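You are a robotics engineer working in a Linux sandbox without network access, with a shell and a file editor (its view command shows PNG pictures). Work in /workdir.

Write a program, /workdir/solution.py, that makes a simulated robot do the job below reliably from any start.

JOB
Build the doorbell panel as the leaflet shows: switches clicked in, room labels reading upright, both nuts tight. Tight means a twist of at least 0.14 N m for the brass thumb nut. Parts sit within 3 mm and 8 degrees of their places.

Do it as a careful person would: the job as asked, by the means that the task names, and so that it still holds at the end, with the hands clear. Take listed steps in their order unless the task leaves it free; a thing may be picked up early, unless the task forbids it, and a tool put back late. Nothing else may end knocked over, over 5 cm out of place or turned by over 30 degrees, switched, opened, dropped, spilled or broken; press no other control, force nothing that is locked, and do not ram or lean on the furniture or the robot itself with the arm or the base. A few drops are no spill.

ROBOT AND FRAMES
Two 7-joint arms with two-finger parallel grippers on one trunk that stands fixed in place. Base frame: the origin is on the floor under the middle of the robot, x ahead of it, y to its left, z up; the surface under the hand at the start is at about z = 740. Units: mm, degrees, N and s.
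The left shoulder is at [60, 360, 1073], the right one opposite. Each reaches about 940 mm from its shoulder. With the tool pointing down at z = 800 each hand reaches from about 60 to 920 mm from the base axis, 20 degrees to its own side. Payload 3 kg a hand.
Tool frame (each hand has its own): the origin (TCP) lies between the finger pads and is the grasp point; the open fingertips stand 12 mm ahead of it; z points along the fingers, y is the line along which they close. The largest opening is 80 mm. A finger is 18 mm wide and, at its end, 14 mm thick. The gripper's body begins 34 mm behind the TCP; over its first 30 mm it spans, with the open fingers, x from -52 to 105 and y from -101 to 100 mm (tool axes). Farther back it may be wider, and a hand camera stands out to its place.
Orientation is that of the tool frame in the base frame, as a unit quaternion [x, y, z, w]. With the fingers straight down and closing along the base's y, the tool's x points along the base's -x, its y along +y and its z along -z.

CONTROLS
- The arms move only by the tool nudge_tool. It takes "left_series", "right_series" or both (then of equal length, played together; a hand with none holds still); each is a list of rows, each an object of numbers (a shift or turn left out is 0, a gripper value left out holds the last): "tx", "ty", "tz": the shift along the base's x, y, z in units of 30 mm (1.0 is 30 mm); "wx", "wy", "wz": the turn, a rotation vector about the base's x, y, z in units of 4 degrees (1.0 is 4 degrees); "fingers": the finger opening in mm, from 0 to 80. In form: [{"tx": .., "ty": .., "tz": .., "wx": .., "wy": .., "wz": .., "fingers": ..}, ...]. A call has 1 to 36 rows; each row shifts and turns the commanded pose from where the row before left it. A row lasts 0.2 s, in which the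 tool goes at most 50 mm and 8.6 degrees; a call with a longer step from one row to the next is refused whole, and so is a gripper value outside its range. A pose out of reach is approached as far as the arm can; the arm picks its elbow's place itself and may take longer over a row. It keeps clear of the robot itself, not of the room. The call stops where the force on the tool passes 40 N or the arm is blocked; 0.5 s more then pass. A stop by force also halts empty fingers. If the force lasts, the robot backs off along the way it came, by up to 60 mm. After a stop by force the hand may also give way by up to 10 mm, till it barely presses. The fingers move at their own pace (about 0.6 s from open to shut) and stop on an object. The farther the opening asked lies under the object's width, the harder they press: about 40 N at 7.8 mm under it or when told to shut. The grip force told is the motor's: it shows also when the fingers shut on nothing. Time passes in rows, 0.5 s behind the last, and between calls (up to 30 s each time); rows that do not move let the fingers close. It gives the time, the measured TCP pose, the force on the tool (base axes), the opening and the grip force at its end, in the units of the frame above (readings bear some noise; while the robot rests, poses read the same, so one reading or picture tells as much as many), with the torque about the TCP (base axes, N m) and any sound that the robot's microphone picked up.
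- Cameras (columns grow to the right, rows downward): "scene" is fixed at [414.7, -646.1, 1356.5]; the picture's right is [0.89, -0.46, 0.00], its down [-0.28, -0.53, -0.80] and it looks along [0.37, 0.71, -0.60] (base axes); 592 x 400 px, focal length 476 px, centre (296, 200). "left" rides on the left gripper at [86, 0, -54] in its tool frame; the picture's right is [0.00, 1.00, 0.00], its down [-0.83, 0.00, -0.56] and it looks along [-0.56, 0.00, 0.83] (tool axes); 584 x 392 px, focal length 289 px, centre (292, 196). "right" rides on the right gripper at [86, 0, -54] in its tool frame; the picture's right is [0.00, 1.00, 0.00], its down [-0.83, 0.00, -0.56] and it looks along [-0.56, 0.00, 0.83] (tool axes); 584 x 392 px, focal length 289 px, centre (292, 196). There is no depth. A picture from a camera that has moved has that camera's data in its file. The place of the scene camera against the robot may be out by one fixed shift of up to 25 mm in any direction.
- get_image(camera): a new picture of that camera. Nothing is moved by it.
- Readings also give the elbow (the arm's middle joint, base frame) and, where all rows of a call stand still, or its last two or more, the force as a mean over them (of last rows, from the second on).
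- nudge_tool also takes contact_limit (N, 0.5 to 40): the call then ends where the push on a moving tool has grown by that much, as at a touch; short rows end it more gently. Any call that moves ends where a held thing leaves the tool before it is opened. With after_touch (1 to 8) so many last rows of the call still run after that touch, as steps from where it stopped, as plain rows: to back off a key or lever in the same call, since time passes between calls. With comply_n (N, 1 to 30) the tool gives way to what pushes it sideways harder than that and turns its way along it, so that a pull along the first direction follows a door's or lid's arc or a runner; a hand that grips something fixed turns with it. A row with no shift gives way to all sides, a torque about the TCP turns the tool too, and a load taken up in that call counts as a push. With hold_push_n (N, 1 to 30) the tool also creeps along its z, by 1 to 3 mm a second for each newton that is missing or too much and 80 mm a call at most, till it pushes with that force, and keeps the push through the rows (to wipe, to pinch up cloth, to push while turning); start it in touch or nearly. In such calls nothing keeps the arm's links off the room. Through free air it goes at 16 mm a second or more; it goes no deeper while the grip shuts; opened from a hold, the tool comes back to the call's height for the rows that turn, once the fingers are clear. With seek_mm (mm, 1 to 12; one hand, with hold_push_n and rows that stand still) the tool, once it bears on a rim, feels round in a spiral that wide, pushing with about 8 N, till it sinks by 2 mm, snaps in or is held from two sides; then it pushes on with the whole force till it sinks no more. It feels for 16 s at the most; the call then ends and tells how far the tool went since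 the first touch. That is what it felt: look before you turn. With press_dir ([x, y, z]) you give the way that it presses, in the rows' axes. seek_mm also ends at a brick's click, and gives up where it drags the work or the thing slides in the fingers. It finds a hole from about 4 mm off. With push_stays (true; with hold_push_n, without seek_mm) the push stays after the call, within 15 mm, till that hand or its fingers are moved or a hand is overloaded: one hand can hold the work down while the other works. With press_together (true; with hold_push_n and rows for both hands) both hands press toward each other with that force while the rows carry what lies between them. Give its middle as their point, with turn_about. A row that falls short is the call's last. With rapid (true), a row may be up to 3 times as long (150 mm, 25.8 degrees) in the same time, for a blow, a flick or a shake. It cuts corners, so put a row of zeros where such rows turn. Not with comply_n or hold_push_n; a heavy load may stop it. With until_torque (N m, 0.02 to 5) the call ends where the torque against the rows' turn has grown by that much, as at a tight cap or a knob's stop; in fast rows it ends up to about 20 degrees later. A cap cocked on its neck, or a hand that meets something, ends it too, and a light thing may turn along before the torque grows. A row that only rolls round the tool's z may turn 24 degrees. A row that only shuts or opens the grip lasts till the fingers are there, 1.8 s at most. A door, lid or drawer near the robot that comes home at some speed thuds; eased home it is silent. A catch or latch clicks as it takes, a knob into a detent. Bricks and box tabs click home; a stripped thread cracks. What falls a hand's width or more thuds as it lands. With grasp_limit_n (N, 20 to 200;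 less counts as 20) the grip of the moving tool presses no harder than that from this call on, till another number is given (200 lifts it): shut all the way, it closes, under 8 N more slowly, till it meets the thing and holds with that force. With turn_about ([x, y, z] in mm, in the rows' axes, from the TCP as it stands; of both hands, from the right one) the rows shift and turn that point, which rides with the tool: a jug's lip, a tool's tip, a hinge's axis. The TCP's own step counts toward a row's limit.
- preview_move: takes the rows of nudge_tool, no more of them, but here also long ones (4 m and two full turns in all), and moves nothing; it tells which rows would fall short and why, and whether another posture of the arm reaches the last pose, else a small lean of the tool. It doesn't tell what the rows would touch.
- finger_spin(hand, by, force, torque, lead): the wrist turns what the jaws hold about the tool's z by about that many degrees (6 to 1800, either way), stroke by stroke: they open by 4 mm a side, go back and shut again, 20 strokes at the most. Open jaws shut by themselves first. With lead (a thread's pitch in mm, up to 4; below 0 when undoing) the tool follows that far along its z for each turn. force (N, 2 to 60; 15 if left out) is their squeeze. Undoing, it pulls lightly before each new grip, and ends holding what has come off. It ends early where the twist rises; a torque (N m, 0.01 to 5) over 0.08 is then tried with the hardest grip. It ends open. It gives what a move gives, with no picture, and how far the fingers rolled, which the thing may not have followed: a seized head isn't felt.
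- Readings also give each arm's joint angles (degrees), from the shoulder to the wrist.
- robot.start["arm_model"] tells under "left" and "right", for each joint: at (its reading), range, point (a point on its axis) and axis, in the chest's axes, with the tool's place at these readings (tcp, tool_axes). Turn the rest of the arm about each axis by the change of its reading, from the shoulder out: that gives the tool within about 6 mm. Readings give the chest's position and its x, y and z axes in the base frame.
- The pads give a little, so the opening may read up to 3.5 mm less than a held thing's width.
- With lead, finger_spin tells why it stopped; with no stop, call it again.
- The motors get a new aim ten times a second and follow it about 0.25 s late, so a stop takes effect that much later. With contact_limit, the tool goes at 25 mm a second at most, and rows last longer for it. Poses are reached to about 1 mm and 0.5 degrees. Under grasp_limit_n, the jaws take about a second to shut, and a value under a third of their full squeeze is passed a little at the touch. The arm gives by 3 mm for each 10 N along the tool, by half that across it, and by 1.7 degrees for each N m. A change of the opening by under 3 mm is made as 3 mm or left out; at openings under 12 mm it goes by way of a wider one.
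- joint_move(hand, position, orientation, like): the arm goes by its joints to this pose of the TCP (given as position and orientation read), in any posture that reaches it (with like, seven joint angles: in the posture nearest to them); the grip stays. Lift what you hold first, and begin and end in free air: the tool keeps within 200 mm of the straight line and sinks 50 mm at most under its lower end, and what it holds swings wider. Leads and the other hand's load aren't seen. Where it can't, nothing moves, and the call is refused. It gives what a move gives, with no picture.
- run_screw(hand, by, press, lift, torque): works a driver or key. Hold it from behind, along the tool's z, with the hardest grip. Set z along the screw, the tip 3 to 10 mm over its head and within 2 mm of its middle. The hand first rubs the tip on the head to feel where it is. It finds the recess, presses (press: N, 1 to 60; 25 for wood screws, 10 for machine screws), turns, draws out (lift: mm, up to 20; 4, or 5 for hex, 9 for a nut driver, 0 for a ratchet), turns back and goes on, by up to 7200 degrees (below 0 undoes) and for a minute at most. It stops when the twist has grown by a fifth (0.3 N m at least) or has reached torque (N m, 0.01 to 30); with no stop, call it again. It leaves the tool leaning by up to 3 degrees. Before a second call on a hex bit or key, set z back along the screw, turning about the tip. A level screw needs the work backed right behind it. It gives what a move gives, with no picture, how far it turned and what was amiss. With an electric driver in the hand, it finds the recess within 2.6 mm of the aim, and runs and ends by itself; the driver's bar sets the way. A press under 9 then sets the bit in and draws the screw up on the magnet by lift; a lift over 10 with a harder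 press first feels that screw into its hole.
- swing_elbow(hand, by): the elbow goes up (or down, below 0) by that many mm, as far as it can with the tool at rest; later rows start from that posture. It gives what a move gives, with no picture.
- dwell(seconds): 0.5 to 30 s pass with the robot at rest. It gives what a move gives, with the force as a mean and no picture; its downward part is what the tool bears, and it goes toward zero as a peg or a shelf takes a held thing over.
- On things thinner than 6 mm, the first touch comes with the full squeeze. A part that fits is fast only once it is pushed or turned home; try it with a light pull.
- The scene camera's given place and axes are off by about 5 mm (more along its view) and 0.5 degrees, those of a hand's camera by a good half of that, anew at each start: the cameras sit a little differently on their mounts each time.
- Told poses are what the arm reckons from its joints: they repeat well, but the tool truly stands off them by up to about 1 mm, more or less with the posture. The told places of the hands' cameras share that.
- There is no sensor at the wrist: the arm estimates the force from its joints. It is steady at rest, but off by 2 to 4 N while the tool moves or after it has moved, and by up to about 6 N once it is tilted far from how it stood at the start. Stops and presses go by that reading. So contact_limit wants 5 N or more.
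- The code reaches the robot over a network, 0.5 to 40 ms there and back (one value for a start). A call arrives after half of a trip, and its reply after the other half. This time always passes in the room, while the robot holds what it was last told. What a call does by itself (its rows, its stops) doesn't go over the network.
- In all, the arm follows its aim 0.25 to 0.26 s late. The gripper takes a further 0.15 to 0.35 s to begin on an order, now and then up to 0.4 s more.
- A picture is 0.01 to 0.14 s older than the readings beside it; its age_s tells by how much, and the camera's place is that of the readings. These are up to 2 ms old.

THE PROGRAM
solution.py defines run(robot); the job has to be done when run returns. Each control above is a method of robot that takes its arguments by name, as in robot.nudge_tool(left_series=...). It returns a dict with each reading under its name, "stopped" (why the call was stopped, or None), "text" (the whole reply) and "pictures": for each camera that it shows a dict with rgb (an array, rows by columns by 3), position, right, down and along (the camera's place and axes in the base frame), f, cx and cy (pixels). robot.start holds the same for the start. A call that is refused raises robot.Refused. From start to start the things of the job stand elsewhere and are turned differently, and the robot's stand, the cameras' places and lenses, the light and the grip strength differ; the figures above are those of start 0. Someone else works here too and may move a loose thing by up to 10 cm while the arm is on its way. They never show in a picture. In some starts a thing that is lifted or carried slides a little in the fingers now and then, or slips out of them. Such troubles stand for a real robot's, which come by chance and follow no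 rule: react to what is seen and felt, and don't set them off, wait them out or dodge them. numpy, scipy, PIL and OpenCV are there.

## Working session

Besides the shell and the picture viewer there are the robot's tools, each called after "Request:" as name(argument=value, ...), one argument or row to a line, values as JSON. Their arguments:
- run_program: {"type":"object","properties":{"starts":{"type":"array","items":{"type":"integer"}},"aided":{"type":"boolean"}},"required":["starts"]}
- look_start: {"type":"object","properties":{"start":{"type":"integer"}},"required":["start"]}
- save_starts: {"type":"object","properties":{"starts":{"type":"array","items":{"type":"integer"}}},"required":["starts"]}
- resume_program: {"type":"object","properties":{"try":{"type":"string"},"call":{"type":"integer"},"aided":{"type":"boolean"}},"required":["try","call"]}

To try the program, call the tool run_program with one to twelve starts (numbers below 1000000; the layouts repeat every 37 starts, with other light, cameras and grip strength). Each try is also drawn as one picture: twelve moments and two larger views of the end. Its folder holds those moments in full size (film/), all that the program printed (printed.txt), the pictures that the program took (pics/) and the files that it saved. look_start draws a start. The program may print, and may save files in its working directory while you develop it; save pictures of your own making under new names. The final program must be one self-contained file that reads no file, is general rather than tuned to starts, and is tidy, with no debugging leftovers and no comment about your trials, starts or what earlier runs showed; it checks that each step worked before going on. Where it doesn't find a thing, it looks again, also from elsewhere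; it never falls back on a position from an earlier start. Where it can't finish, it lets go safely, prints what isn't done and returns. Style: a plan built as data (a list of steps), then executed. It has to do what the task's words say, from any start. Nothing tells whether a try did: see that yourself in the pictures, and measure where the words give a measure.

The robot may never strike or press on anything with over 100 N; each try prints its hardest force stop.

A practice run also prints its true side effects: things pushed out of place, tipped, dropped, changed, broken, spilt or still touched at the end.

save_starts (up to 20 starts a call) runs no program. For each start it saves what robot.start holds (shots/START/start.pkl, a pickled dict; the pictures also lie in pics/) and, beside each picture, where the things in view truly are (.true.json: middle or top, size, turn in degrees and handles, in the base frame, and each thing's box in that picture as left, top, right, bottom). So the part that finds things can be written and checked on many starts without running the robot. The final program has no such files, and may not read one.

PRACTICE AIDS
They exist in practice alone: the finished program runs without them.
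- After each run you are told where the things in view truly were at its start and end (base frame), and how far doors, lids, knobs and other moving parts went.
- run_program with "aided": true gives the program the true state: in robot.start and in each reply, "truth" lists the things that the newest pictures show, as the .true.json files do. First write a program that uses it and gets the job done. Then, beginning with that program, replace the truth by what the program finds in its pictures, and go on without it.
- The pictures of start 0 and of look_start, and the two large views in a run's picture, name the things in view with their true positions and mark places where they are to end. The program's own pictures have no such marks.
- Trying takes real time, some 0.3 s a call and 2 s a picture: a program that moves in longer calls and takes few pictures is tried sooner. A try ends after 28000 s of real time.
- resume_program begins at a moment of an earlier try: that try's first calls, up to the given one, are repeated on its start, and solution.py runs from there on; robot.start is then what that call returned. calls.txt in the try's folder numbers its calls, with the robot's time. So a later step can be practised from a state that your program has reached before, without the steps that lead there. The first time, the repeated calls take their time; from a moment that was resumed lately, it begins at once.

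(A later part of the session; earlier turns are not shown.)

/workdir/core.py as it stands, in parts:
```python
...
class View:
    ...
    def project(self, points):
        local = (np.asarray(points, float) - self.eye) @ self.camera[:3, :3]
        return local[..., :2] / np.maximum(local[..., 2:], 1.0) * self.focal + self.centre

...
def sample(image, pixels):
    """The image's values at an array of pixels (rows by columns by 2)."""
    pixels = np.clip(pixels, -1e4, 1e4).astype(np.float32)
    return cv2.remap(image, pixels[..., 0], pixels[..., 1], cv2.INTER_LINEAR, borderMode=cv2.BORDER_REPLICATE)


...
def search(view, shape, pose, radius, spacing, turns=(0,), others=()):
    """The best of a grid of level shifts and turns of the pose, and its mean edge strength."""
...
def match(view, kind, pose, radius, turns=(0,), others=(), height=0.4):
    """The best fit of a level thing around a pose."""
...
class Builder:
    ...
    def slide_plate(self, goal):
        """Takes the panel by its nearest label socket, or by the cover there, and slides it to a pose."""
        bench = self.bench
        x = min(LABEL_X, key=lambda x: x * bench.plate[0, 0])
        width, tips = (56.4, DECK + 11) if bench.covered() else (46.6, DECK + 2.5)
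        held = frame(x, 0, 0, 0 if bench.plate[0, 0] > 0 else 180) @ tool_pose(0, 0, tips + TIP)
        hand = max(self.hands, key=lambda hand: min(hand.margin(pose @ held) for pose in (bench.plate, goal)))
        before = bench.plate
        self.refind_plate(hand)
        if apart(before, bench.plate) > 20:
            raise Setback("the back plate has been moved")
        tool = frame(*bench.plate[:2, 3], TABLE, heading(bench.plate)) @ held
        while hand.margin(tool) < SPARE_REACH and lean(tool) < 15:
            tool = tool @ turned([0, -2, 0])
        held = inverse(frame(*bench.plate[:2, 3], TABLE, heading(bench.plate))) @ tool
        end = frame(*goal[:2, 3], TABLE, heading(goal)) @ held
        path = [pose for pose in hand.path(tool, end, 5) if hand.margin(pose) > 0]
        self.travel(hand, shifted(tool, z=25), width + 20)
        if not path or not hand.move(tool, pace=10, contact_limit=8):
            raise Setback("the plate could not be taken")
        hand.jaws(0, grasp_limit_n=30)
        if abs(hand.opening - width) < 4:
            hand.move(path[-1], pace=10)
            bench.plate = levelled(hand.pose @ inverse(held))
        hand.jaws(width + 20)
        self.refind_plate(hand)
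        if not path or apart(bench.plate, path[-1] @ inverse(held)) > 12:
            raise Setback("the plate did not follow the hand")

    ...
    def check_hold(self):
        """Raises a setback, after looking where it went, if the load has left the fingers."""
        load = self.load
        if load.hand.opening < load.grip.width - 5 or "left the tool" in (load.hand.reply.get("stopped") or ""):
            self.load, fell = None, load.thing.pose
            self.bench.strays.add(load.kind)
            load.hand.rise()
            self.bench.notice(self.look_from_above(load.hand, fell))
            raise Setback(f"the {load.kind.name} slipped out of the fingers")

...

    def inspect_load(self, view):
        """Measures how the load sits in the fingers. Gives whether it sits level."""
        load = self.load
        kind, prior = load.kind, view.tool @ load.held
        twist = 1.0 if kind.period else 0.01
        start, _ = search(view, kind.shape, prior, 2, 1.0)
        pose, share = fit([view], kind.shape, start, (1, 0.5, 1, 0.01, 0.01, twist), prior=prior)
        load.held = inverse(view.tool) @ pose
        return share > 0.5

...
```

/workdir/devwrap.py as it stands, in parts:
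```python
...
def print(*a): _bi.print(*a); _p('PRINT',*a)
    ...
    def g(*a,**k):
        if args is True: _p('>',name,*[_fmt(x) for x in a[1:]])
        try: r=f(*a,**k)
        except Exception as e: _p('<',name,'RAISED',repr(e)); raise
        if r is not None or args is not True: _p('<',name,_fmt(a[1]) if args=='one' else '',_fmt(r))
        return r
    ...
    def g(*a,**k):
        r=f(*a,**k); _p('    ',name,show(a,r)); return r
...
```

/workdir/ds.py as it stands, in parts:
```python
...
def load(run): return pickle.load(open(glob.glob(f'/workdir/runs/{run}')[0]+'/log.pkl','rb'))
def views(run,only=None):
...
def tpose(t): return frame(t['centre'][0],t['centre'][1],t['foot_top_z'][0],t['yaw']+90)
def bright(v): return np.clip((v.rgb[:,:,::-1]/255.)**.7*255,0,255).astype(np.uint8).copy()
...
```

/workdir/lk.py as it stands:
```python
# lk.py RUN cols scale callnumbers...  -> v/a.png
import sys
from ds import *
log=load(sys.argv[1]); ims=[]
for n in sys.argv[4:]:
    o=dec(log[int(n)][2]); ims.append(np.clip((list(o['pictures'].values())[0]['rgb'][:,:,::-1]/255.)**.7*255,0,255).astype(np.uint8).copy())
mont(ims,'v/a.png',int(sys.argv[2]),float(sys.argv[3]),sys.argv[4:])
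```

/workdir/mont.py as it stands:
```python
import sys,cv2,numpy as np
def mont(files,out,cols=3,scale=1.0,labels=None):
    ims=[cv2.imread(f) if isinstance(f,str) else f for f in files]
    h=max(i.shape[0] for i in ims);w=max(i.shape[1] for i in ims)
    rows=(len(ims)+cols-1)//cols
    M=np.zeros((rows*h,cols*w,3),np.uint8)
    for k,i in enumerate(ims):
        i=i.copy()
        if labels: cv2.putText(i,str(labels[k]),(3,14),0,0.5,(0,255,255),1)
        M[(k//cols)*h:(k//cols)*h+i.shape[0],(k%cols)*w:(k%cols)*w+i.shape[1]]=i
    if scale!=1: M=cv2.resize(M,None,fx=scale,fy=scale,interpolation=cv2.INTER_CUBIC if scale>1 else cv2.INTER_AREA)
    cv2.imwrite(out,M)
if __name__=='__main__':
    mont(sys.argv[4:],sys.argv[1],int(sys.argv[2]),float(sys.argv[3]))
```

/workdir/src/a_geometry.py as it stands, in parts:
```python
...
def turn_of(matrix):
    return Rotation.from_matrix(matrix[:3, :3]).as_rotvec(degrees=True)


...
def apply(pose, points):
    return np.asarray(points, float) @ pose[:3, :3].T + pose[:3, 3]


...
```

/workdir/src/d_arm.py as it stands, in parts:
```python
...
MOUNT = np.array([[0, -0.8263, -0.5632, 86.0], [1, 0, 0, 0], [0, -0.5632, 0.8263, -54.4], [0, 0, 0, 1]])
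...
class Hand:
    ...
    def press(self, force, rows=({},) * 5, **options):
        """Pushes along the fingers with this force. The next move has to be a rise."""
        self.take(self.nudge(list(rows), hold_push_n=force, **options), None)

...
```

Request:
run_program(
  starts=[0,33,22,4],
  aided=true,
)

```text
start 0: the program ran to its end; ended at 620 s after 330 calls; force stops 0; side effects: none; picture: runs/020_start0/film.png
truly, at the start (base frame, mm): bell back plate middle [721.0, -75.0, 768.0], turned -92.0 degrees; bell button middle [649.0, 283.0, 749.0], turned -17.0 degrees; red room label middle [731.0, -215.0, 756.0], turned -83.0 degrees; bell button middle [764.0, 124.0, 753.0], turned 92.0 degrees; yellow room label middle [661.0, -224.0, 756.0], turned -83.0 degrees; bell button middle [766.0, 66.0, 753.0], turned 92.0 degrees; blue room label middle [800.0, -207.0, 756.0], turned -83.0 degrees; bell cover middle [741.0, -301.0, 756.0], turned -83.0 degrees; bell switch middle [805.0, 300.0, 750.0], turned 94.0 degrees; bell switch middle [689.0, 122.0, 754.0], turned -88.0 degrees; bell switch middle [691.0, 64.0, 754.0], turned -88.0 degrees; brass thumb nut middle [838.0, 167.0, 752.0], turned 92.0 degrees; brass thumb nut middle [841.0, 87.0, 752.0], turned 92.0 degrees; teal cover tray middle [737.0, -265.0, 746.0], turned -83.0 degrees; teal switch tray middle [764.0, 124.0, 746.0], turned -88.0 degrees
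truly, at the end (base frame, mm): bell back plate middle [718.0, -76.0, 768.0], turned -92.0 degrees; bell button middle [648.0, -74.0, 785.0], turned -5.0 degrees; red room label middle [791.0, -78.0, 773.0], turned -92.0 degrees; bell button middle [706.0, -76.0, 785.0], turned 90.0 degrees; yellow room label middle [733.0, -76.0, 773.0], turned -92.0 degrees; bell button middle [764.0, -78.0, 785.0], turned 91.0 degrees; blue room label middle [675.0, -75.0, 773.0], turned -92.0 degrees; bell cover middle [719.0, -77.0, 773.0], turned -92.0 degrees; brass thumb nut middle [618.0, -73.0, 793.0], turned 62.0 degrees; brass thumb nut middle [818.0, -79.0, 793.0], turned 74.0 degrees; teal cover tray middle [737.0, -265.0, 746.0], turned -83.0 degrees
The doorbell panel is built.

start 33: the program ran to its end; ended at 666 s after 351 calls; force stops 0; side effects: none; picture: runs/020_start33/film.png
truly, at the start (base frame, mm): bell back plate middle [756.0, -152.0, 768.0], turned -76.0 degrees; bell button middle [718.0, 216.0, 749.0], turned 155.0 degrees; red room label middle [747.0, -327.0, 756.0], turned -82.0 degrees; bell button middle [789.0, 70.0, 753.0], turned 90.0 degrees; yellow room label middle [677.0, -337.0, 756.0], turned -82.0 degrees; bell button middle [790.0, 12.0, 753.0], turned 90.0 degrees; blue room label middle [816.0, -317.0, 756.0], turned -82.0 degrees; bell cover middle [759.0, -412.0, 756.0], turned -82.0 degrees; bell switch middle [657.0, 225.0, 750.0], turned 69.0 degrees; bell switch middle [714.0, 70.0, 754.0], turned -90.0 degrees; bell switch middle [715.0, 12.0, 754.0], turned -90.0 degrees; brass thumb nut middle [864.0, 111.0, 752.0], turned 90.0 degrees; brass thumb nut middle [864.0, 31.0, 752.0],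 turned 90.0 degrees; teal switch tray middle [789.0, 70.0, 746.0], turned -90.0 degrees; teal cover tray middle [754.0, -377.0, 746.0], turned -82.0 degrees
truly, at the end (base frame, mm): bell back plate middle [760.0, -151.0, 768.0], turned -76.0 degrees; bell button middle [691.0, -168.0, 785.0], turned 169.0 degrees; red room label middle [831.0, -134.0, 773.0], turned -76.0 degrees; bell button middle [748.0, -154.0, 785.0], turned 105.0 degrees; yellow room label middle [774.0, -148.0, 773.0], turned -76.0 degrees; bell button middle [804.0, -140.0, 785.0], turned 104.0 degrees; blue room label middle [718.0, -162.0, 773.0], turned -76.0 degrees; bell cover middle [760.0, -151.0, 773.0], turned -76.0 degrees; brass thumb nut middle [663.0, -176.0, 793.0], turned 85.0 degrees; brass thumb nut middle [857.0, -127.0, 793.0], turned 83.0 degrees; teal cover tray middle [754.0, -377.0, 746.0], turned -82.0 degrees
The doorbell panel is built.

start 22: the program ran to its end; ended at 659 s after 344 calls; force stops 0; side effects: none; picture: runs/020_start22/film.png
truly, at the start (base frame, mm): bell back plate middle [741.0, -37.0, 768.0], turned -104.0 degrees; bell button middle [722.0, 288.0, 749.0], turned 144.0 degrees; red room label middle [742.0, -196.0, 756.0], turned -90.0 degrees; bell button middle [745.0, 170.0, 753.0], turned 90.0 degrees; yellow room label middle [672.0, -195.0, 756.0], turned -90.0 degrees; bell button middle [745.0, 112.0, 753.0], turned 90.0 degrees; blue room label middle [812.0, -196.0, 756.0], turned -90.0 degrees; bell cover middle [741.0, -282.0, 756.0], turned -90.0 degrees; bell switch middle [635.0, 240.0, 754.0], turned 47.0 degrees; bell switch middle [670.0, 170.0, 754.0], turned -90.0 degrees; bell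 switch middle [670.0, 112.0, 754.0], turned -90.0 degrees; brass thumb nut middle [820.0, 210.0, 752.0], turned 90.0 degrees; brass thumb nut middle [820.0, 130.0, 752.0], turned 90.0 degrees; teal cover tray middle [741.0, -246.0, 746.0], turned -90.0 degrees; teal switch tray middle [745.0, 170.0, 746.0], turned -90.0 degrees
truly, at the end (base frame, mm): bell back plate middle [740.0, -36.0, 768.0], turned -103.0 degrees; bell button middle [671.0, -20.0, 785.0], turned -138.0 degrees; red room label middle [811.0, -52.0, 773.0], turned -103.0 degrees; bell button middle [728.0, -33.0, 785.0], turned 77.0 degrees; yellow room label middle [754.0, -39.0, 773.0], turned -103.0 degrees; bell button middle [784.0, -46.0, 785.0], turned 77.0 degrees; blue room label middle [698.0, -26.0, 773.0], turned -103.0 degrees; bell cover middle [740.0, -36.0, 773.0], turned -103.0 degrees; brass thumb nut middle [643.0, -14.0, 793.0], turned 58.0 degrees; brass thumb nut middle [837.0, -58.0, 793.0], turned 59.0 degrees; teal cover tray middle [741.0, -246.0, 746.0], turned -90.0 degrees; teal switch tray middle [745.0, 170.0, 746.0], turned -90.0 degrees
set button 1: the button cannot be taken where it lies
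The doorbell panel is built.

start 4: the program ran to its end; ended at 777 s after 410 calls; force stops 0; side effects: none; picture: runs/020_start4/film.png
truly, at the start (base frame, mm): bell back plate middle [750.0, -93.0, 768.0], turned 92.0 degrees; bell button middle [814.0, 199.0, 753.0], turned -38.0 degrees; red room label middle [741.0, -293.0, 756.0], turned -106.0 degrees; bell button middle [789.0, 119.0, 753.0], turned 81.0 degrees; yellow room label middle [674.0, -273.0, 756.0], turned -106.0 degrees; bell button middle [780.0, 62.0, 753.0], turned 81.0 degrees; blue room label middle [808.0, -312.0, 756.0], turned -106.0 degrees; bell cover middle [717.0, -375.0, 756.0], turned -106.0 degrees; bell switch middle [655.0, 274.0, 750.0], turned -16.0 degrees; bell switch middle [715.0, 132.0, 754.0], turned -99.0 degrees; bell switch middle [706.0, 74.0, 754.0], turned -99.0 degrees; brass thumb nut middle [870.0, 147.0, 752.0], turned 81.0 degrees; brass thumb nut middle [857.0, 68.0, 752.0], turned 81.0 degrees; teal cover tray middle [727.0, -341.0, 746.0], turned -106.0 degrees; teal switch tray middle [789.0, 119.0, 746.0], turned -99.0 degrees
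truly, at the end (base frame, mm): bell back plate middle [752.0, -92.0, 768.0], turned 92.0 degrees; bell button middle [822.0, -88.0, 785.0], turned -35.0 degrees; red room label middle [680.0, -95.0, 773.0], turned 92.0 degrees; bell button middle [765.0, -91.0, 785.0], turned 84.0 degrees; yellow room label middle [737.0, -92.0, 773.0], turned 92.0 degrees; bell button middle [707.0, -93.0, 785.0], turned 83.0 degrees; blue room label middle [795.0, -90.0, 773.0], turned 92.0 degrees; bell cover middle [752.0, -91.0, 773.0], turned 92.0 degrees; brass thumb nut middle [852.0, -88.0, 793.0], turned 65.0 degrees; brass thumb nut middle [652.0, -96.0, 793.0], turned 66.0 degrees; teal cover tray middle [727.0, -341.0, 746.0], turned -106.0 degrees
The doorbell panel is built.
```

```bash
cd /workdir; for d in runs/020_*; do echo $d $(wc -l < $d/calls.txt) $(tail -1 $d/calls.txt); stat -c %y $d/trace.txt; done
```

```text
runs/020_start0 330 330 620.5 s nudge_tool
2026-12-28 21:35:33.310187781 +0000
runs/020_start22 344 344 658.6 s nudge_tool
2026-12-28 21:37:23.622000988 +0000
runs/020_start33 351 351 666.4 s nudge_tool
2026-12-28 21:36:30.310003382 +0000
runs/020_start4 410 410 776.5 s nudge_tool
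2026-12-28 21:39:34.625995105 +0000
```

```bash
cd /workdir; cat > sm.py <<'E'
# sm.py RUNGLOB : short summary of traces
import sys,glob,re
for d in sorted(glob.glob('runs/'+sys.argv[1])):
    L=open(d+'/trace.txt').read().split('\n'); print('==',d,[l for l in L if l.startswith('   #')][-1][:22])
    out=[]
    for l in L:
        if l.startswith('> mount'): out.append('\n '+l.split()[2][:3])
        elif l.startswith('> tighten'): out.append('\n tig')
        elif l.startswith('> set_down'): out.append('relay')
        elif 'twist' in l and l.startswith('     twist'): out.append('T'+l.split()[1])
        elif 'hold_push_n' in l: out.append(('p' if 'comply' in l else 'rub')+re.search(r"hold_push_n': (\d+)",l).group(1)+('!' if 'snap' in l else ''))
        elif 'heard' in l: out.append('['+l[l.index('heard'):][:30]+']')
        elif 'left the tool' in l: out.append('SLIP')
        elif 'stopped' in l and 'contact_limit' not in l: out.append('STOP'+l.split()[0])
        elif l.startswith('     inspect_load'): m=re.search(r'sh(\S+).*held\((\S+) (\S+) (\S+) (\S+)',l); out.append(f'in{m[1]}({float(m[2]):.1f},{float(m[4]):.1f})')
        elif l.startswith('     grasp'): m=re.search(r'held\((\S+) (\S+) (\S+)',l); out.append(f'g({float(m[1]):.1f},{float(m[3]):.1f})' if m else 'gone')
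        elif l.startswith('     plate'): out.append('P'+re.search(r'q(\S+)',l)[1][1:])
        elif l.startswith('     sits'): out.append('s'+re.search(r'sh(\S+)',l)[1][1:])
        elif l.startswith('PRINT') or 'RAISED' in l and 'Miss' in l or 'REFUSED' in l or 'Error' in l: out.append('<<'+l[:110]+'>>')
    print(' '.join(out).replace('\n ',' | '))
E
python3 sm.py '020_*'; ls runs/020_start0/film | head -20
```

```text
== runs/020_start0    #330 t620.5 nudge r
P.66 P.66  | swi g(0.5,17.1) in0.93(0.7,16.4) P.78 p12 p20! P.71 s.91  | swi g(-0.1,17.6) in0.87(0.6,17.0) P.60 p12 p20! P.61 s.89  | swi g(0.1,17.7) in0.87(0.6,17.2) P.37 p12 p20 p30! P.44 s.89  | red g(-0.1,20.7) in0.73(1.3,20.5) P.66 p7 P.59 s.86  | yel g(0.3,20.3) in0.59(1.0,19.4) P.70 P.51 s.79  | blu g(0.5,20.8) in0.73(1.0,20.8) P.53 P.39 s.00  | but g(0.1,18.4) in0.81(-0.4,18.6) P.52 p7 P.39 s.87  | but g(0.4,18.5) in0.67(2.0,19.9) P.41 p7 rub7 P.33 s.86  | but g(0.4,18.0) in0.62(2.1,19.4) P.41 in0.66(2.1,19.5) P.38 p7 P.37 s.81  | cov g(-0.5,23.8) in0.82(-0.4,24.0) P.73 P.62 s.00  | nut g(2.7,15.9) relay g(0.1,15.3) in0.74(0.4,14.3) P.59 P.65 s.79  | tig T0.18 P.66 s.76  | nut g(-0.0,15.7) relay g(-0.1,15.2) in0.73(-0.0,15.3) P.57 P.64 s.71  | tig T0.07 T0.26 P.65 s.69 P.67 P.64 <<PRINT The doorbell panel is built.>>
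== runs/020_start22    #344 t658.6 nudge r
P.83 P.82  | swi g(0.4,18.3) in0.95(0.7,18.1) P.81 rub6 p12 p20! P.82 s.99  | swi g(0.6,17.7) in1.00(1.0,17.4) P.68 in0.99(1.0,17.4) P.66 rub6 p12 p20! P.71 s.98  | swi g(0.1,21.6) in0.94(0.3,21.5) P.48 in0.99(0.4,21.4) P.53 p12 p20 p30! P.65 s.96  | red g(0.0,20.3) in0.99(0.2,20.3) P.63 in0.99(0.1,20.5) P.66 p7 rub7 P.64 s.96  | yel g(0.3,22.1) in0.92(0.2,21.9) P.64 p7 P.59 s.97  | blu g(-0.2,21.0) in0.92(0.0,20.9) P.44 P.46 s.95  | but <<PRINT set button 1: the button cannot be taken where it lies>> P.39  | but g(0.1,18.5) in0.90(0.1,18.2) P.76 P.52 s.93  | but g(-0.1,18.0) in0.90(0.0,17.5) P.58 P.25 P.37 s.95  | but g(0.7,17.9) in0.90(1.8,18.1) P.52 p7 rub7 P.52 s.94  | cov g(0.3,24.2) in0.92(0.1,23.1) P.78 p7 rub7 P.68 s.99  | nut g(-4.2,14.6) in0.87(-3.6,14.4) P.63 p7 P.77 s.89  | tig T0.13 T0.19 P.65 s.87  | nut g(0.3,15.3) in0.82(1.3,15.2) P.74 in0.90(1.9,14.7) P.61 p7 P.78 s.90  | tig T0.16 T0.13 T0.13 T0.14 T0.22 P.76 s.97 P.73 P.69 <<PRINT The doorbell panel is built.>>
== runs/020_start33    #351 t666.4 nudge r
P.80 P.81  | swi g(0.7,17.9) in0.94(0.3,17.9) P.82 rub6 p12 p20 p30! P.71 s.99  | swi g(0.3,17.5) in0.96(-0.2,17.2) P.69 p12 p20! P.71 s.94  | swi g(0.3,17.5) in0.95(1.2,18.8) P.45 in0.99(1.2,18.8) P.52 p12 p20! P.58 s.97  | red g(0.4,21.8) in0.99(0.1,21.7) P.73 P.70 s.97  | yel g(0.0,21.3) in0.97(0.3,20.9) P.66 p7 P.57 s.00  | blu g(0.4,21.1) in0.89(0.4,21.0) P.47 P.49 s.99  | but g(1.3,19.0) relay g(-0.2,18.4) in1.00(-0.4,18.2) P.54 P.48 s.96  | but g(-0.1,17.5) in0.64(1.0,18.8) P.54 in0.62(0.9,18.9) P.51 P.47 s.96  | but g(-0.3,17.7) in0.95(0.1,16.9) P.48 P.43 s.93  | cov g(-0.2,23.4) in0.90(0.2,23.2) P.62 P.72 s.00  | nut g(-5.7,16.9) relay g(0.2,14.6) in0.82(0.8,14.1) P.62 P.69 s.94  | tig T0.09 T0.09 T0.23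 P.74 s.94  | nut g(3.3,16.9) relay g(-0.2,14.7) in0.77(0.6,13.2) P.60 P.75 s.92  | tig T0.23 P.75 s.92 P.70 P.71 <<PRINT The doorbell panel is built.>>
== runs/020_start4    #410 t776.5 nudge r
P.78 P.72  | swi g(0.3,17.8) in0.99(0.4,17.9) P.59 rub6 p12 p20! P.60 s.96  | swi g(0.1,17.1) in0.93(0.4,16.2) P.56 p12 p20! P.55 s.99  | swi g(0.1,17.8) relay g(0.1,17.3) in0.99(0.1,17.5) P.74 p12 p20! P.64 s.97  | red g(-0.3,21.4) in0.99(-0.3,21.6) P.70 P.62 s.97  | yel g(-0.5,21.1) in0.97(-1.1,21.3) P.61 p7 rub7 P.62 s.97  | blu g(-0.0,21.2) in0.92(-0.2,21.1) P.50 P.43 s.96  | but g(-0.1,17.6) in0.93(0.2,17.1) P.57 P.47 s.95  | but g(0.6,18.6) in0.92(1.1,17.9) P.57 p7 P.49 s.95  | but g(-0.1,21.5) relay g(0.2,17.9) in0.98(-0.3,17.9) P.67 p7 P.41 s.98  | cov g(0.2,21.8) in0.78(0.1,22.8) P.62 in0.78(0.1,22.8) P.73 in0.77(0.1,22.8) P.63 in0.79(0.1,22.8) P.52 p7 rub7 P.61 s.00  | nut g(3.8,17.0) relay g(0.2,14.5) in0.69(1.1,13.8) P.81 p7 rub7 in0.63(1.4,13.2) P.82 P.81 s.81  | tig T0.15 T0.22 P.84 s.82  | nut g(2.9,16.8) relay g(-0.1,14.8) in0.64(-1.0,14.1) P.57 p7 rub7 P.57 s.82  | tig T0.12 T0.11 T0.14 T0.17 T0.12 T0.24 P.57 s.92 P.77 P.77 <<PRINT The doorbell panel is built.>>
00_0s.png
01_41s.png
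02_63s.png
03_96s.png
04_123s.png
05_154s.png
06_195s.png
07_244s.png
08_305s.png
09_408s.png
10_518s.png
11_620s.png
```

View /workdir/runs/020_start4/film.png

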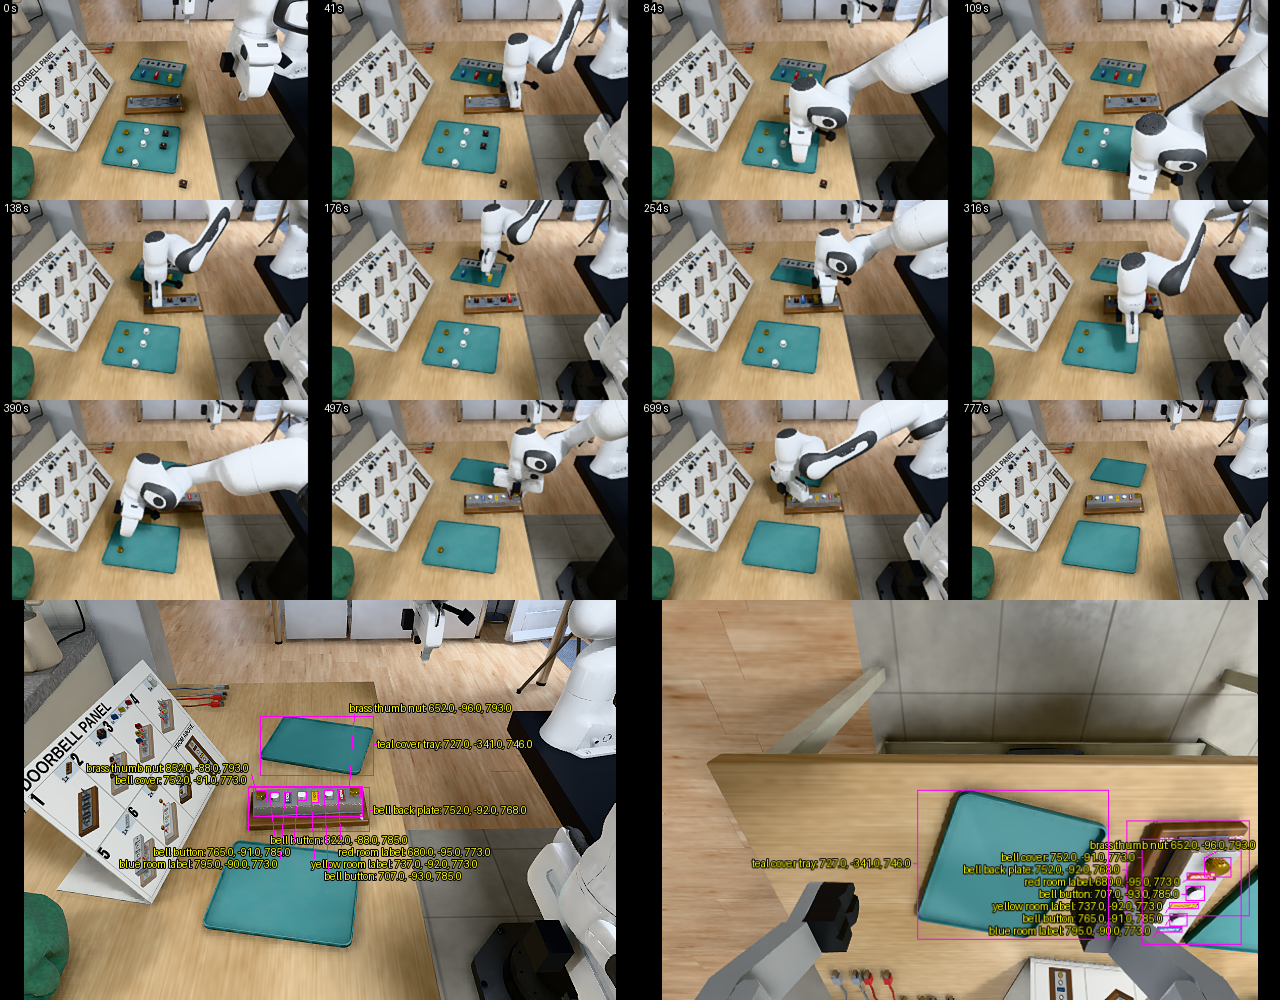

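```bash
cd /workdir && for r in 020_start0 020_start4 020_start22 020_start33; do grep -n "look$" runs/$r/trace.txt | tail -1; done; python3 - <<'E'
from ds import *
ims=[]
for r in('020_start0','020_start4','020_start22','020_start33'):
    log=load(r); n=max(i for i,e in enumerate(log) if e[0]=='get_image')
    (i,s,v,tr),=views(r,[n])
    t=[x for x in tr if 'plate' in x['name']][0]; P=tpose(t)
    x,y=np.meshgrid(np.arange(125,-125,-.4),np.arange(45,-45,-.4),indexing='ij')
    ims.append(sample(bright(v),v.project(apply(P,np.dstack([x,y,np.full(x.shape,45.)])))))
im=cv2.imread('start0/pics/000_scene.png')[185:300,455:560]; im=cv2.resize(im,None,fx=625/115,fy=625/115,interpolation=cv2.INTER_CUBIC)[:625]
cv2.imwrite('v/a.png',np.hstack(ims+[im]))
E
grep -n -B6 -A3 "cannot be taken" runs/020_start22/trace.txt | cut -c1-420 | head -30
```

```text
530:   #329 look
637:   #409 look
549:   #343 look
561:   #350 look
229-   #134 t204.0 nudge r [606.1, -3.7, 782.1] F[-0.5, -0.8, 0.6] w52.2 g0.0  
230-   #135 t204.7 nudge r [605.8, -4.1, 828.6] F[0.6, -0.8, -1.3] w52.2 g0.1  
231-   #136 look
232-     plate (648.21 -14.77 736.63 -12.48 0.01) q0.46 sh0.80
233-     sits q0.46 sh0.95 (605.97 -5.09 757.51 -12.48 0.01) rel(-43.34 0.33 20.87 0.00 0.00)
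234-> mount button 45.60 35.50 function
235:< mount RAISED Setback('the button cannot be taken where it lies')
236:PRINT set button 1: the button cannot be taken where it lies
237-> recover
238-> refind_plate right
239-   #137 t208.3 nudge r [605.9, -3.9, 835.8] F[-0.8, -0.6, -0.6] w52.2 g0.0  
```

View /workdir/v/a.png

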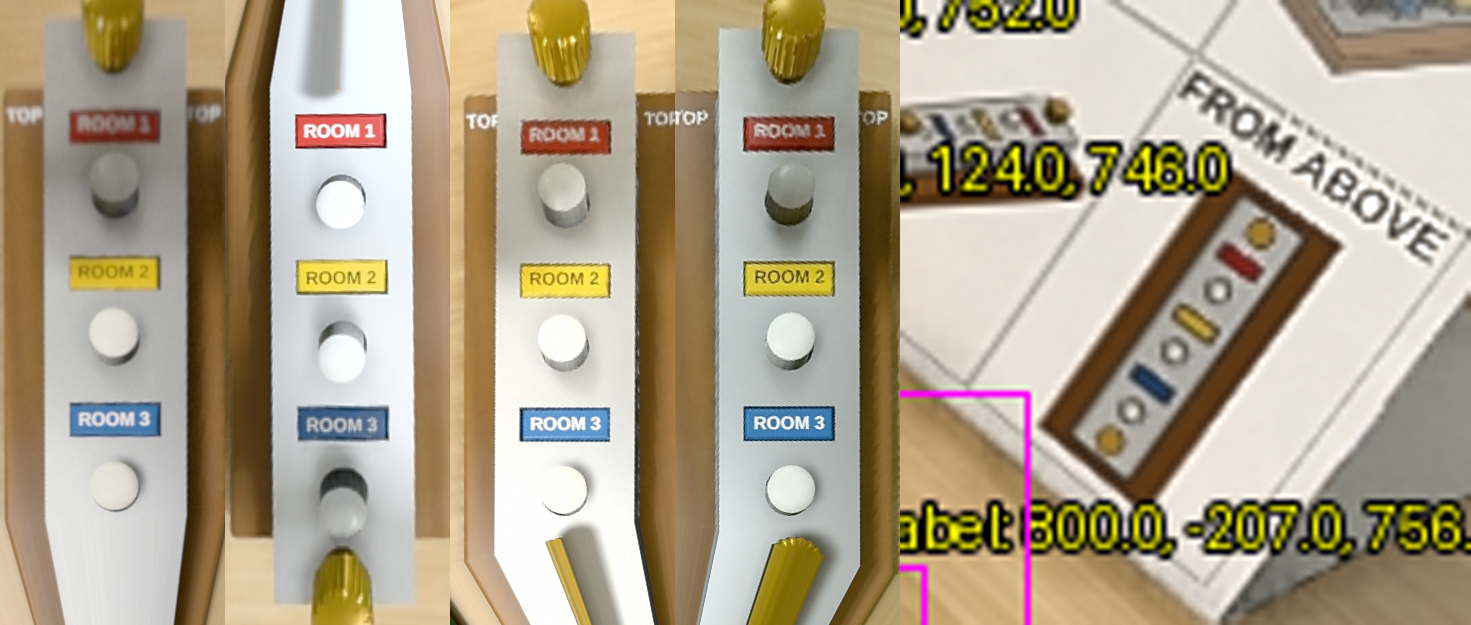

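```bash
cd /workdir && cat > acc.py <<'E'
# acc.py RUNGLOB : plate and in-hand estimates against the truth
import sys,glob,re,pickle,numpy as np
for d in sorted(glob.glob('runs/'+sys.argv[1])):
    log=pickle.load(open(d+'/log.pkl','rb')); n=0; P=[];H=[]; kind=''
    for l in open(d+'/trace.txt'):
        m=re.match(r'   #(\d+) look',l)
        if m: n=int(m[1]); tr=log[n][2].get('truth') or []; side=log[n][1]['camera'][0]; tag=''
        if l.startswith('> mount'): kind=l.split()[2]
        if l.startswith('     inspect_load'):
            tag='A'; v=np.array(re.search(r'\((.*?)\)',l)[1].split(),float)
            c=[t for t in tr if kind in t['name'] and np.hypot(*(t['centre'][:2]-v[:2]))<12 and t['foot_top_z'][0]>v[2]-5]
            if c: t=c[0]; H.append(f"{side}{kind[:3]}#{n}({v[0]-t['centre'][0]:.1f},{v[1]-t['centre'][1]:.1f},{v[2]-t['foot_top_z'][0]:.1f}{' tilt%d'%t['tilt'] if t['tilt'] else ''})")
        if l.startswith('     plate'):
            v=np.array(re.search(r'\((.*?)\)',l)[1].split(),float); c=[t for t in tr if 'plate' in t['name']]
            if c: t=c[0]; P.append(f"{side}{tag}({v[0]-t['centre'][0]:.0f},{v[1]-t['centre'][1]:.0f},{v[2]-740:.1f})")
    print(d,'\n P',' '.join(P),'\n H',' '.join(H))
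E
python3 acc.py '020_*' | sed 's/-0,/0,/g'; grep notice runs/020_start22/trace.txt | sed -n '8p' | cut -c1-600
```

```text
runs/020_start0 
 P r(0,-1,0.8) r(0,-1,0.5) rA(0,-1,0.4) r(0,0,0.1) lA(0,0,-0.2) l(-1,1,-0.5) lA(-1,0,-0.3) l(-1,0,-0.3) rA(0,-1,0.6) r(0,0,0.7) rA(0,0,0.5) r(0,-1,0.7) rA(0,0,0.4) r(0,-1,1.0) lA(-1,-1,0.1) l(-1,0,-0.3) lA(-1,0,-0.0) l(-1,0,-0.4) lA(-1,0,0.2) lA(-1,0,0.3) l(-1,0,0.1) rA(0,0,0.6) r(0,-1,0.4) rA(0,-1,0.5) r(0,-1,0.6) r(-1,-1,0.6) lA(-2,0,0.2) l(-1,0,0.2) l(-2,-1,0.1) r(0,-1,1.3) r(1,-1,0.9) 
 H rswi#28(-0.0,-0.3,1.3) lswi#47(-1.0,-0.5,-0.0) lswi#65(-1.0,-0.3,0.1) rred#85(-0.7,-0.0,1.0) ryel#102(-1.3,-0.1,1.2) rblu#118(-0.4,0.5,0.8) lbut#135(-0.0,-0.1,0.4) lbut#151(-2.1,-0.2,-1.1) lbut#168(-1.9,0.1,-1.3) lbut#170(-1.4,0.6,-1.6) rcov#190(0.2,-0.1,0.4) rnut#222(0.0,-0.7,0.9) lnut#277(-0.9,-0.1,0.0)
runs/020_start22 
 P r(1,1,1.6) r(0,-1,-1.4) lA(0,1,0.2) l(-1,2,-3.2) lA(0,1,-0.2) lA(0,1,-0.8) l(0,2,-3.0) lA(1,1,-0.1) lA(1,2,-0.5) l(0,3,-3.4) rA(-1,0,0.3) rA(-1,0,-0.5) r(-1,-1,-0.3) rA(0,-1,-0.2) r(-1,0,-1.8) rA(0,0,-0.4) r(-1,-1,-3.4) r(-1,0,-1.1) lA(0,1,-0.9) l(0,2,-0.6) lA(0,2,-0.5) l(-3,3,-3.2) l(0,2,-1.4) lA(0,2,-1.2) l(-1,3,-3.4) rA(0,1,-2.4) r(-2,0,-1.9) lA(-1,1,-1.0) l(-1,1,-1.1) l(-1,2,-5.5) lA(0,1,-1.0) lA(0,0,-0.8) l(1,1,-0.1) l(0,1,0.3) r(0,-1,0.1) r(-1,-1,-1.7) 
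 H lswi#32(-0.7,1.4,-0.5) lswi#51(-0.1,1.2,-0.4) lswi#53(-0.4,1.1,-0.1) lswi#72(0.2,1.0,0.2) lswi#74(-0.1,1.7,-0.2) rred#94(-0.0,-0.4,-0.5) rred#96(-0.4,-0.6,-0.8) ryel#114(-0.7,-0.0,-0.0) rblu#131(-0.9,0.1,0.3) lbut#150(0.6,0.6,-0.1) lbut#165(0.5,1.2,0.3) lbut#183(0.5,0.9,0.4) rcov#205(-0.0,0.4,-0.7) lnut#225(-0.2,0.9,0.8) lnut#273(-0.6,1.3,0.5) lnut#275(-0.7,1.0,1.2)
runs/020_start33 
 P r(0,-1,-0.8) r(0,0,-0.6) rA(0,0,-0.2) r(-1,0,-0.4) rA(0,0,-0.3) r(-1,0,-0.2) lA(1,1,1.0) lA(0,0,1.7) l(1,1,1.6) rA(0,0,-0.2) r(0,0,-0.4) rA(0,0,-0.4) r(0,0,-0.7) rA(0,0,-0.1) r(0,0,-1.0) rA(0,0,-0.2) r(0,0,-0.8) lA(1,0,0.9) lA(1,0,0.6) l(1,1,0.7) lA(1,1,0.9) l(1,1,1.4) rA(0,0,-0.0) r(0,0,-0.8) rA(0,0,-0.9) r(0,0,-0.9) r(-1,0,-0.7) lA(0,0,1.3) l(1,0,1.4) l(0,0,1.4) r(0,-1,-0.9) r(0,-1,-0.8) 
 H rswi#28(-0.2,0.4,0.2) rswi#48(-0.4,-0.1,0.5) lswi#67(0.2,-0.1,1.8 tilt1) lswi#70(0.3,-0.4,2.0) rred#89(0.0,-0.6,-0.2) ryel#105(0.2,0.3,0.2) rblu#122(-0.5,-0.2,0.2) rbut#151(1.2,0.3,-0.1) lbut#167(0.7,0.6,-0.1) lbut#169(0.6,0.2,-0.2) lbut#184(1.6,0.5,1.8) rcov#204(-0.0,0.0,0.1) rnut#236(-0.6,0.1,0.6) lnut#303(0.4,-0.3,1.6)
runs/020_start4 
 P r(-1,0,-2.3) r(-1,0,-1.2) rA(-1,0,-0.8) r(0,0,-1.5) lA(0,1,1.0) l(0,1,-0.1) rA(-1,0,-0.9) r(-1,-1,-0.4) rA(0,0,-0.7) r(0,0,-0.4) rA(-1,0,-0.8) r(0,-1,-2.3) rA(0,0,-0.7) r(0,-1,-0.8) lA(1,0,0.5) l(0,1,-1.4) lA(0,0,0.6) l(0,0,-0.6) rA(-1,0,-1.1) r(-1,0,-0.6) rA(2,0,-0.6) rA(-1,0,-0.6) rA(3,1,-0.6) rA(1,0,-0.8) r(0,0,-1.3) lA(-1,1,1.4) lA(0,1,1.2) l(0,1,1.1) l(1,2,1.2) rA(0,1,0.4) r(0,1,0.9) r(0,0,-0.8) r(0,1,-0.3) r(0,2,0.4) 
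 H rswi#28(-1.5,-0.2,-0.2) lswi#48(0.5,0.1,0.7) rswi#80(-0.2,-0.5,-0.7) rred#98(-0.3,0.2,-0.4) ryel#114(-0.6,0.6,-0.9) rblu#132(-0.5,-0.3,-0.5) lbut#149(1.3,0.4,1.0) lbut#164(1.0,-0.3,0.9) rbut#194(-0.6,0.2,-0.2) rcov#213(-0.3,0.4,0.0) rcov#220(-0.3,-0.2,-0.4) rcov#227(-1.0,-0.3,-0.5) rcov#234(0.1,0.2,-0.5) lnut#268(0.9,0.2,1.1) lnut#275(1.2,0.2,0.7 tilt1) rnut#336(2.4,0.5,-0.6)
     notice yel[671,-196,744]q0.85 cov[741,-282,744]q0.78 blu[809,-196,744]q0.76 but[745,171,744]q0.72 nut[819,211,744]q0.69 but[722,289,740]q0.68 but[745,113,744]q0.68 nut[822,131,744]q0.68 but[759,-79,740]q0.42
```

Request:
save_starts(
  starts=[1001,2002,3003,4004,50005,600006],
)

```text
shots/1001: start.pkl, pics/000_scene.true.json, pics/000_right.true.json, pics/000_left.true.json
shots/2002: start.pkl, pics/000_scene.true.json, pics/000_right.true.json, pics/000_left.true.json
shots/3003: start.pkl, pics/000_scene.true.json, pics/000_right.true.json, pics/000_left.true.json
shots/4004: start.pkl, pics/000_scene.true.json, pics/000_right.true.json, pics/000_left.true.json
shots/50005: start.pkl, pics/000_scene.true.json, pics/000_right.true.json, pics/000_left.true.json
shots/600006: start.pkl, pics/000_scene.true.json, pics/000_right.true.json, pics/000_left.true.json
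```

```bash
cd /workdir && python3 - <<'E'
import json,pickle
for s in(1001,2,2002,4,3003,6,4004,8,50005,18,600006,14):
    t=json.load(open(f'shots/{s}/pics/000_scene.true.json')); t=t if isinstance(t,list) else list(t.values())[0]
    st=pickle.load(open(f'shots/{s}/start.pkl','rb'))
    p=[x for x in t if 'plate' in x['name']][0]
    print(s,s%37,{k:p[k] for k in p if k in('centre','yaw','foot_top_z')},st['chest position'],st['left_position'],[round(v['f']) for v in st['pictures'].values()])
E
python3 lk.py 020_start0 3 0.85 151 168 102; cp v/a.png v/b.png; grep -A14 "mount cover" runs/020_start4/trace.txt | head -3 >/dev/null;  awk '/mount cover/{f=1} /mount nut/{f=0} f' runs/020_start4/trace.txt | grep -v "nudge.*  $" | cut -c1-170 | grep -v notice
```

```text
> mount cover 0.00 21.00 function
     choose cover(715.82 -374.73 743.25 -16.10 0.00) right(715.82 -374.73 766.25 -16.10 0.00) o78 c0.5
   #202 look
     choose cover(716.83 -374.35 743.65 -16.06 0.00) right(716.83 -374.35 766.65 -16.06 0.00) o78 c0.5
> grasp cover(716.83 -374.35 743.65 -16.06 0.00) right(716.83 -374.35 766.65 -16.06 0.00) o78 c0.5
   #204 look
   #205 t332.4 nudge r [716.5, -374.8, 766.0] F[0.9, 0.4, 0.5] w80.0 g0.1 {'contact_limit': 8} 
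   #206 t334.5 nudge r [716.7, -374.8, 765.6] F[0.5, 0.9, 0.9] w55.9 g33.3 {'grasp_limit_n': 200} 
< grasp  True
     grasp q0.96 sh0.99 (716.32 -375.32 743.81 -16.16 0.00) held(0.24 0.00 21.79 0.00 0.34)
> align (0.00 0.00 21.00 0.00 0.00)
   #210 look
   #213 look
     inspect_load q0.96 sh0.78 (670.70 -154.61 799.04 -178.01 0.19) held(0.10 0.01 22.76 0.32 0.34)
     plate (671.95 -93.60 739.35 -177.88 0.01) q0.62 sh0.40
   #217 look
   #220 look
     inspect_load q0.62 sh0.78 (674.68 -154.20 799.64 -178.00 0.19) held(0.09 0.01 22.77 0.32 0.34)
     plate (669.23 -93.84 739.38 -177.80 0.01) q0.73 sh0.46
   #224 look
   #227 look
     inspect_load q0.73 sh0.77 (672.00 -154.31 799.53 -178.00 0.21) held(0.09 0.02 22.77 0.31 0.34)
     plate (673.28 -93.18 739.44 -177.86 0.01) q0.63 sh0.37
   #231 look
   #234 look
     inspect_load q0.63 sh0.79 (676.11 -153.83 799.54 -177.60 0.17) held(0.08 0.02 22.76 0.31 0.34)
     plate (670.79 -93.74 739.16 -177.79 0.01) q0.52 sh0.38
< align  (670.74 -93.86 782.92 -177.48 0.35)
   #237 t369.0 nudge r [670.6, -94.1, 795.5] F[-0.8, -0.7, 0.1] w55.9 g33.0 {'contact_limit': 6} stopped in row 11 (right hand): the force on the tool changed by as much 
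   #238 t370.6 nudge r [670.0, -94.4, 790.2] F[0.6, -0.8, -0.5] w55.9 g33.1 {'hold_push_n': 7, 'comply_n': 2} 
   #239 t376.3 nudge r [669.7, -93.1, 782.6] F[0.5, 0.6, 5.6] w55.9 g33.0 {'hold_push_n': 7} 
   #242 look
     plate (670.03 -93.76 738.69 -177.61 0.01) q0.61 sh0.84
     sits q0.61 sh1.00 (669.27 -93.79 759.55 -177.61 0.01) rel(0.77 -0.00 20.86 0.00 0.00)Traceback (most recent call last):
  File "<stdin>", line 5, in <module>
TypeError: 'float' object is not iterable
```

View /workdir/v/b.png

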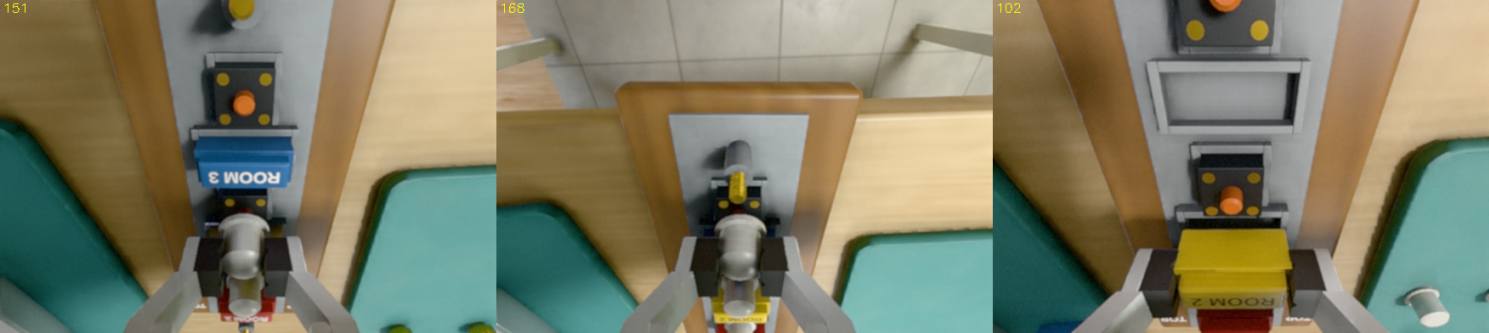

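```bash
cd /workdir && python3 - <<'E'
from ds import *
import json,pickle
for r in('020_start22','020_start0','020_start4'):
    log=load(r); prev=log[0][2]; out={'left':[],'right':[]}
    for i,(n,kw,o) in enumerate(log[1:],1):
        if n!='get_image': prev=o; pk=kw; continue
        s=kw['camera']; p=o['pictures'][s]
        R=np.column_stack([p['right'],p['down'],p['along']])@MOUNT[:3,:3].T
        Rq=Rotation.from_quat(prev[s+'_orientation']).as_matrix()
        out[s].append((i,R.T@(np.array(p['position'])-prev[s+'_position']),turn_of(Rq.T@R),p.get('age_s')))
    for s,v in out.items():
        a=np.array([x[1] for x in v]); m=np.median(a,0)
        print(r,s,m.round(2),np.median([x[2] for x in v],0).round(2),'age',v[3][3],v[4][3],'outliers',[(x[0],(x[1]-m).round(1).tolist()) for x in v if np.abs(x[1]-m).max()>0.5][:8])
print(p.keys())
for s in(1001,2,2002,4,3003,6,4004,8,50005,18,600006,14):
    t=json.load(open(f'shots/{s}/pics/000_scene.true.json')); t=t if isinstance(t,list) else [v for v in t.values() if isinstance(v,list) and v and isinstance(v[0],dict)][0]
    st=pickle.load(open(f'shots/{s}/start.pkl','rb'))
    p=[x for x in t if 'plate' in x['name']][0]
    print(s,s%37,[p[k] for k in p if k in('centre','yaw','foot_top_z')],st['chest position'],st['left_position'],[round(v['f']) for v in st['pictures'].values()])
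E
```

```text
020_start22 left [ 85.45  -0.16 -54.46] [ 0.08  0.05 -0.03] age 0.12 0.116 outliers [(53, [-0.2, 0.6, 0.1]), (64, [0.0, 0.7, 0.0]), (174, [0.9, -0.6, 0.2]), (177, [0.6, 1.2, -0.1]), (263, [-0.6, 0.2, 0.2])]
020_start22 right [ 8.546e+01  6.000e-02 -5.413e+01] [ 0.1   0.05 -0.02] age 0.104 0.112 outliers []
020_start0 left [ 85.8    0.84 -54.65] [ 0.04  0.01 -0.01] age 0.033 0.05 outliers []
020_start0 right [ 86.     0.83 -54.2 ] [ 0.05 -0.    0.03] age 0.047 0.051 outliers []
020_start4 left [ 86.8    0.54 -54.39] [-0.05  0.05 -0.04] age 0.127 0.124 outliers [(262, [-0.1, -0.2, -0.5])]
020_start4 right [ 86.76   0.24 -54.07] [-0.03  0.05 -0.03] age 0.127 0.126 outliers [(98, [-1.0, -0.6, -0.2]), (103, [-1.1, -0.8, 0.1]), (114, [-0.8, -0.5, -0.1]), (121, [-1.3, -0.7, 0.0]), (132, [-1.0, -0.7, -0.1]), (137, [-1.0, -0.3, -0.2]), (200, [-0.0, 0.6, 0.1]), (210, [-1.0, -0.7, 0.3])]
dict_keys(['position', 'right', 'down', 'along', 'f', 'cx', 'cy', 'age_s', 'rgb'])
1001 2 [[705.0, -48.0, 768.0], 99.0, [740.0, 795.0]] [-0.0, -0.0, 1073.0] [506.7, 185.5, 1089.0] [439, 289, 289]
2 2 [[705.0, -49.0, 768.0], 99.0, [740.0, 795.0]] [-0.0, 0.2, 1073.2] [556.9, 242.8, 1082.8] [458, 289, 289]
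2002 4 [[750.0, -93.0, 768.0], 92.0, [740.0, 795.0]] [0.1, 0.0, 1073.0] [547.1, 231.2, 1012.4] [402, 289, 289]
4 4 [[750.0, -93.0, 768.0], 92.0, [740.0, 795.0]] [0.1, -0.1, 1073.0] [524.3, 158.6, 1061.6] [432, 289, 289]
3003 6 [[804.0, -40.0, 768.0], -86.0, [740.0, 795.0]] [-0.1, 0.1, 1072.9] [584.7, 335.2, 1058.6] [477, 289, 289]
6 6 [[804.0, -40.0, 768.0], -86.0, [740.0, 795.0]] [-0.1, 0.1, 1072.8] [495.5, 295.0, 1002.4] [479, 289, 289]
4004 8 [[758.0, -79.0, 768.0], -92.0, [740.0, 795.0]] [-0.2, -0.1, 1073.0] [497.8, 183.3, 1073.5] [527, 289, 289]
8 8 [[758.0, -79.0, 768.0], -92.0, [740.0, 795.0]] [-0.0, -0.0, 1072.9] [551.1, 165.6, 1052.3] [550, 289, 289]
50005 18 [[776.0, -53.0, 768.0], -82.0, [740.0, 795.0]] [-0.0, 0.0, 1072.9] [527.7, 298.6, 1061.3] [489, 289, 289]
18 18 [[776.0, -53.0, 768.0], -82.0, [740.0, 795.0]] [-0.1, 0.0, 1073.0] [545.6, 284.5, 1071.5] [508, 289, 289]
600006 14 [[794.0, -40.0, 768.0], -96.0, [740.0, 795.0]] [0.1, 0.0, 1073.0] [504.5, 191.2, 1079.8] [482, 289, 289]
14 14 [[794.0, -40.0, 768.0], -96.0, [740.0, 795.0]] [0.1, 0.0, 1073.1] [594.7, 278.3, 1072.0] [550, 289, 289]
```

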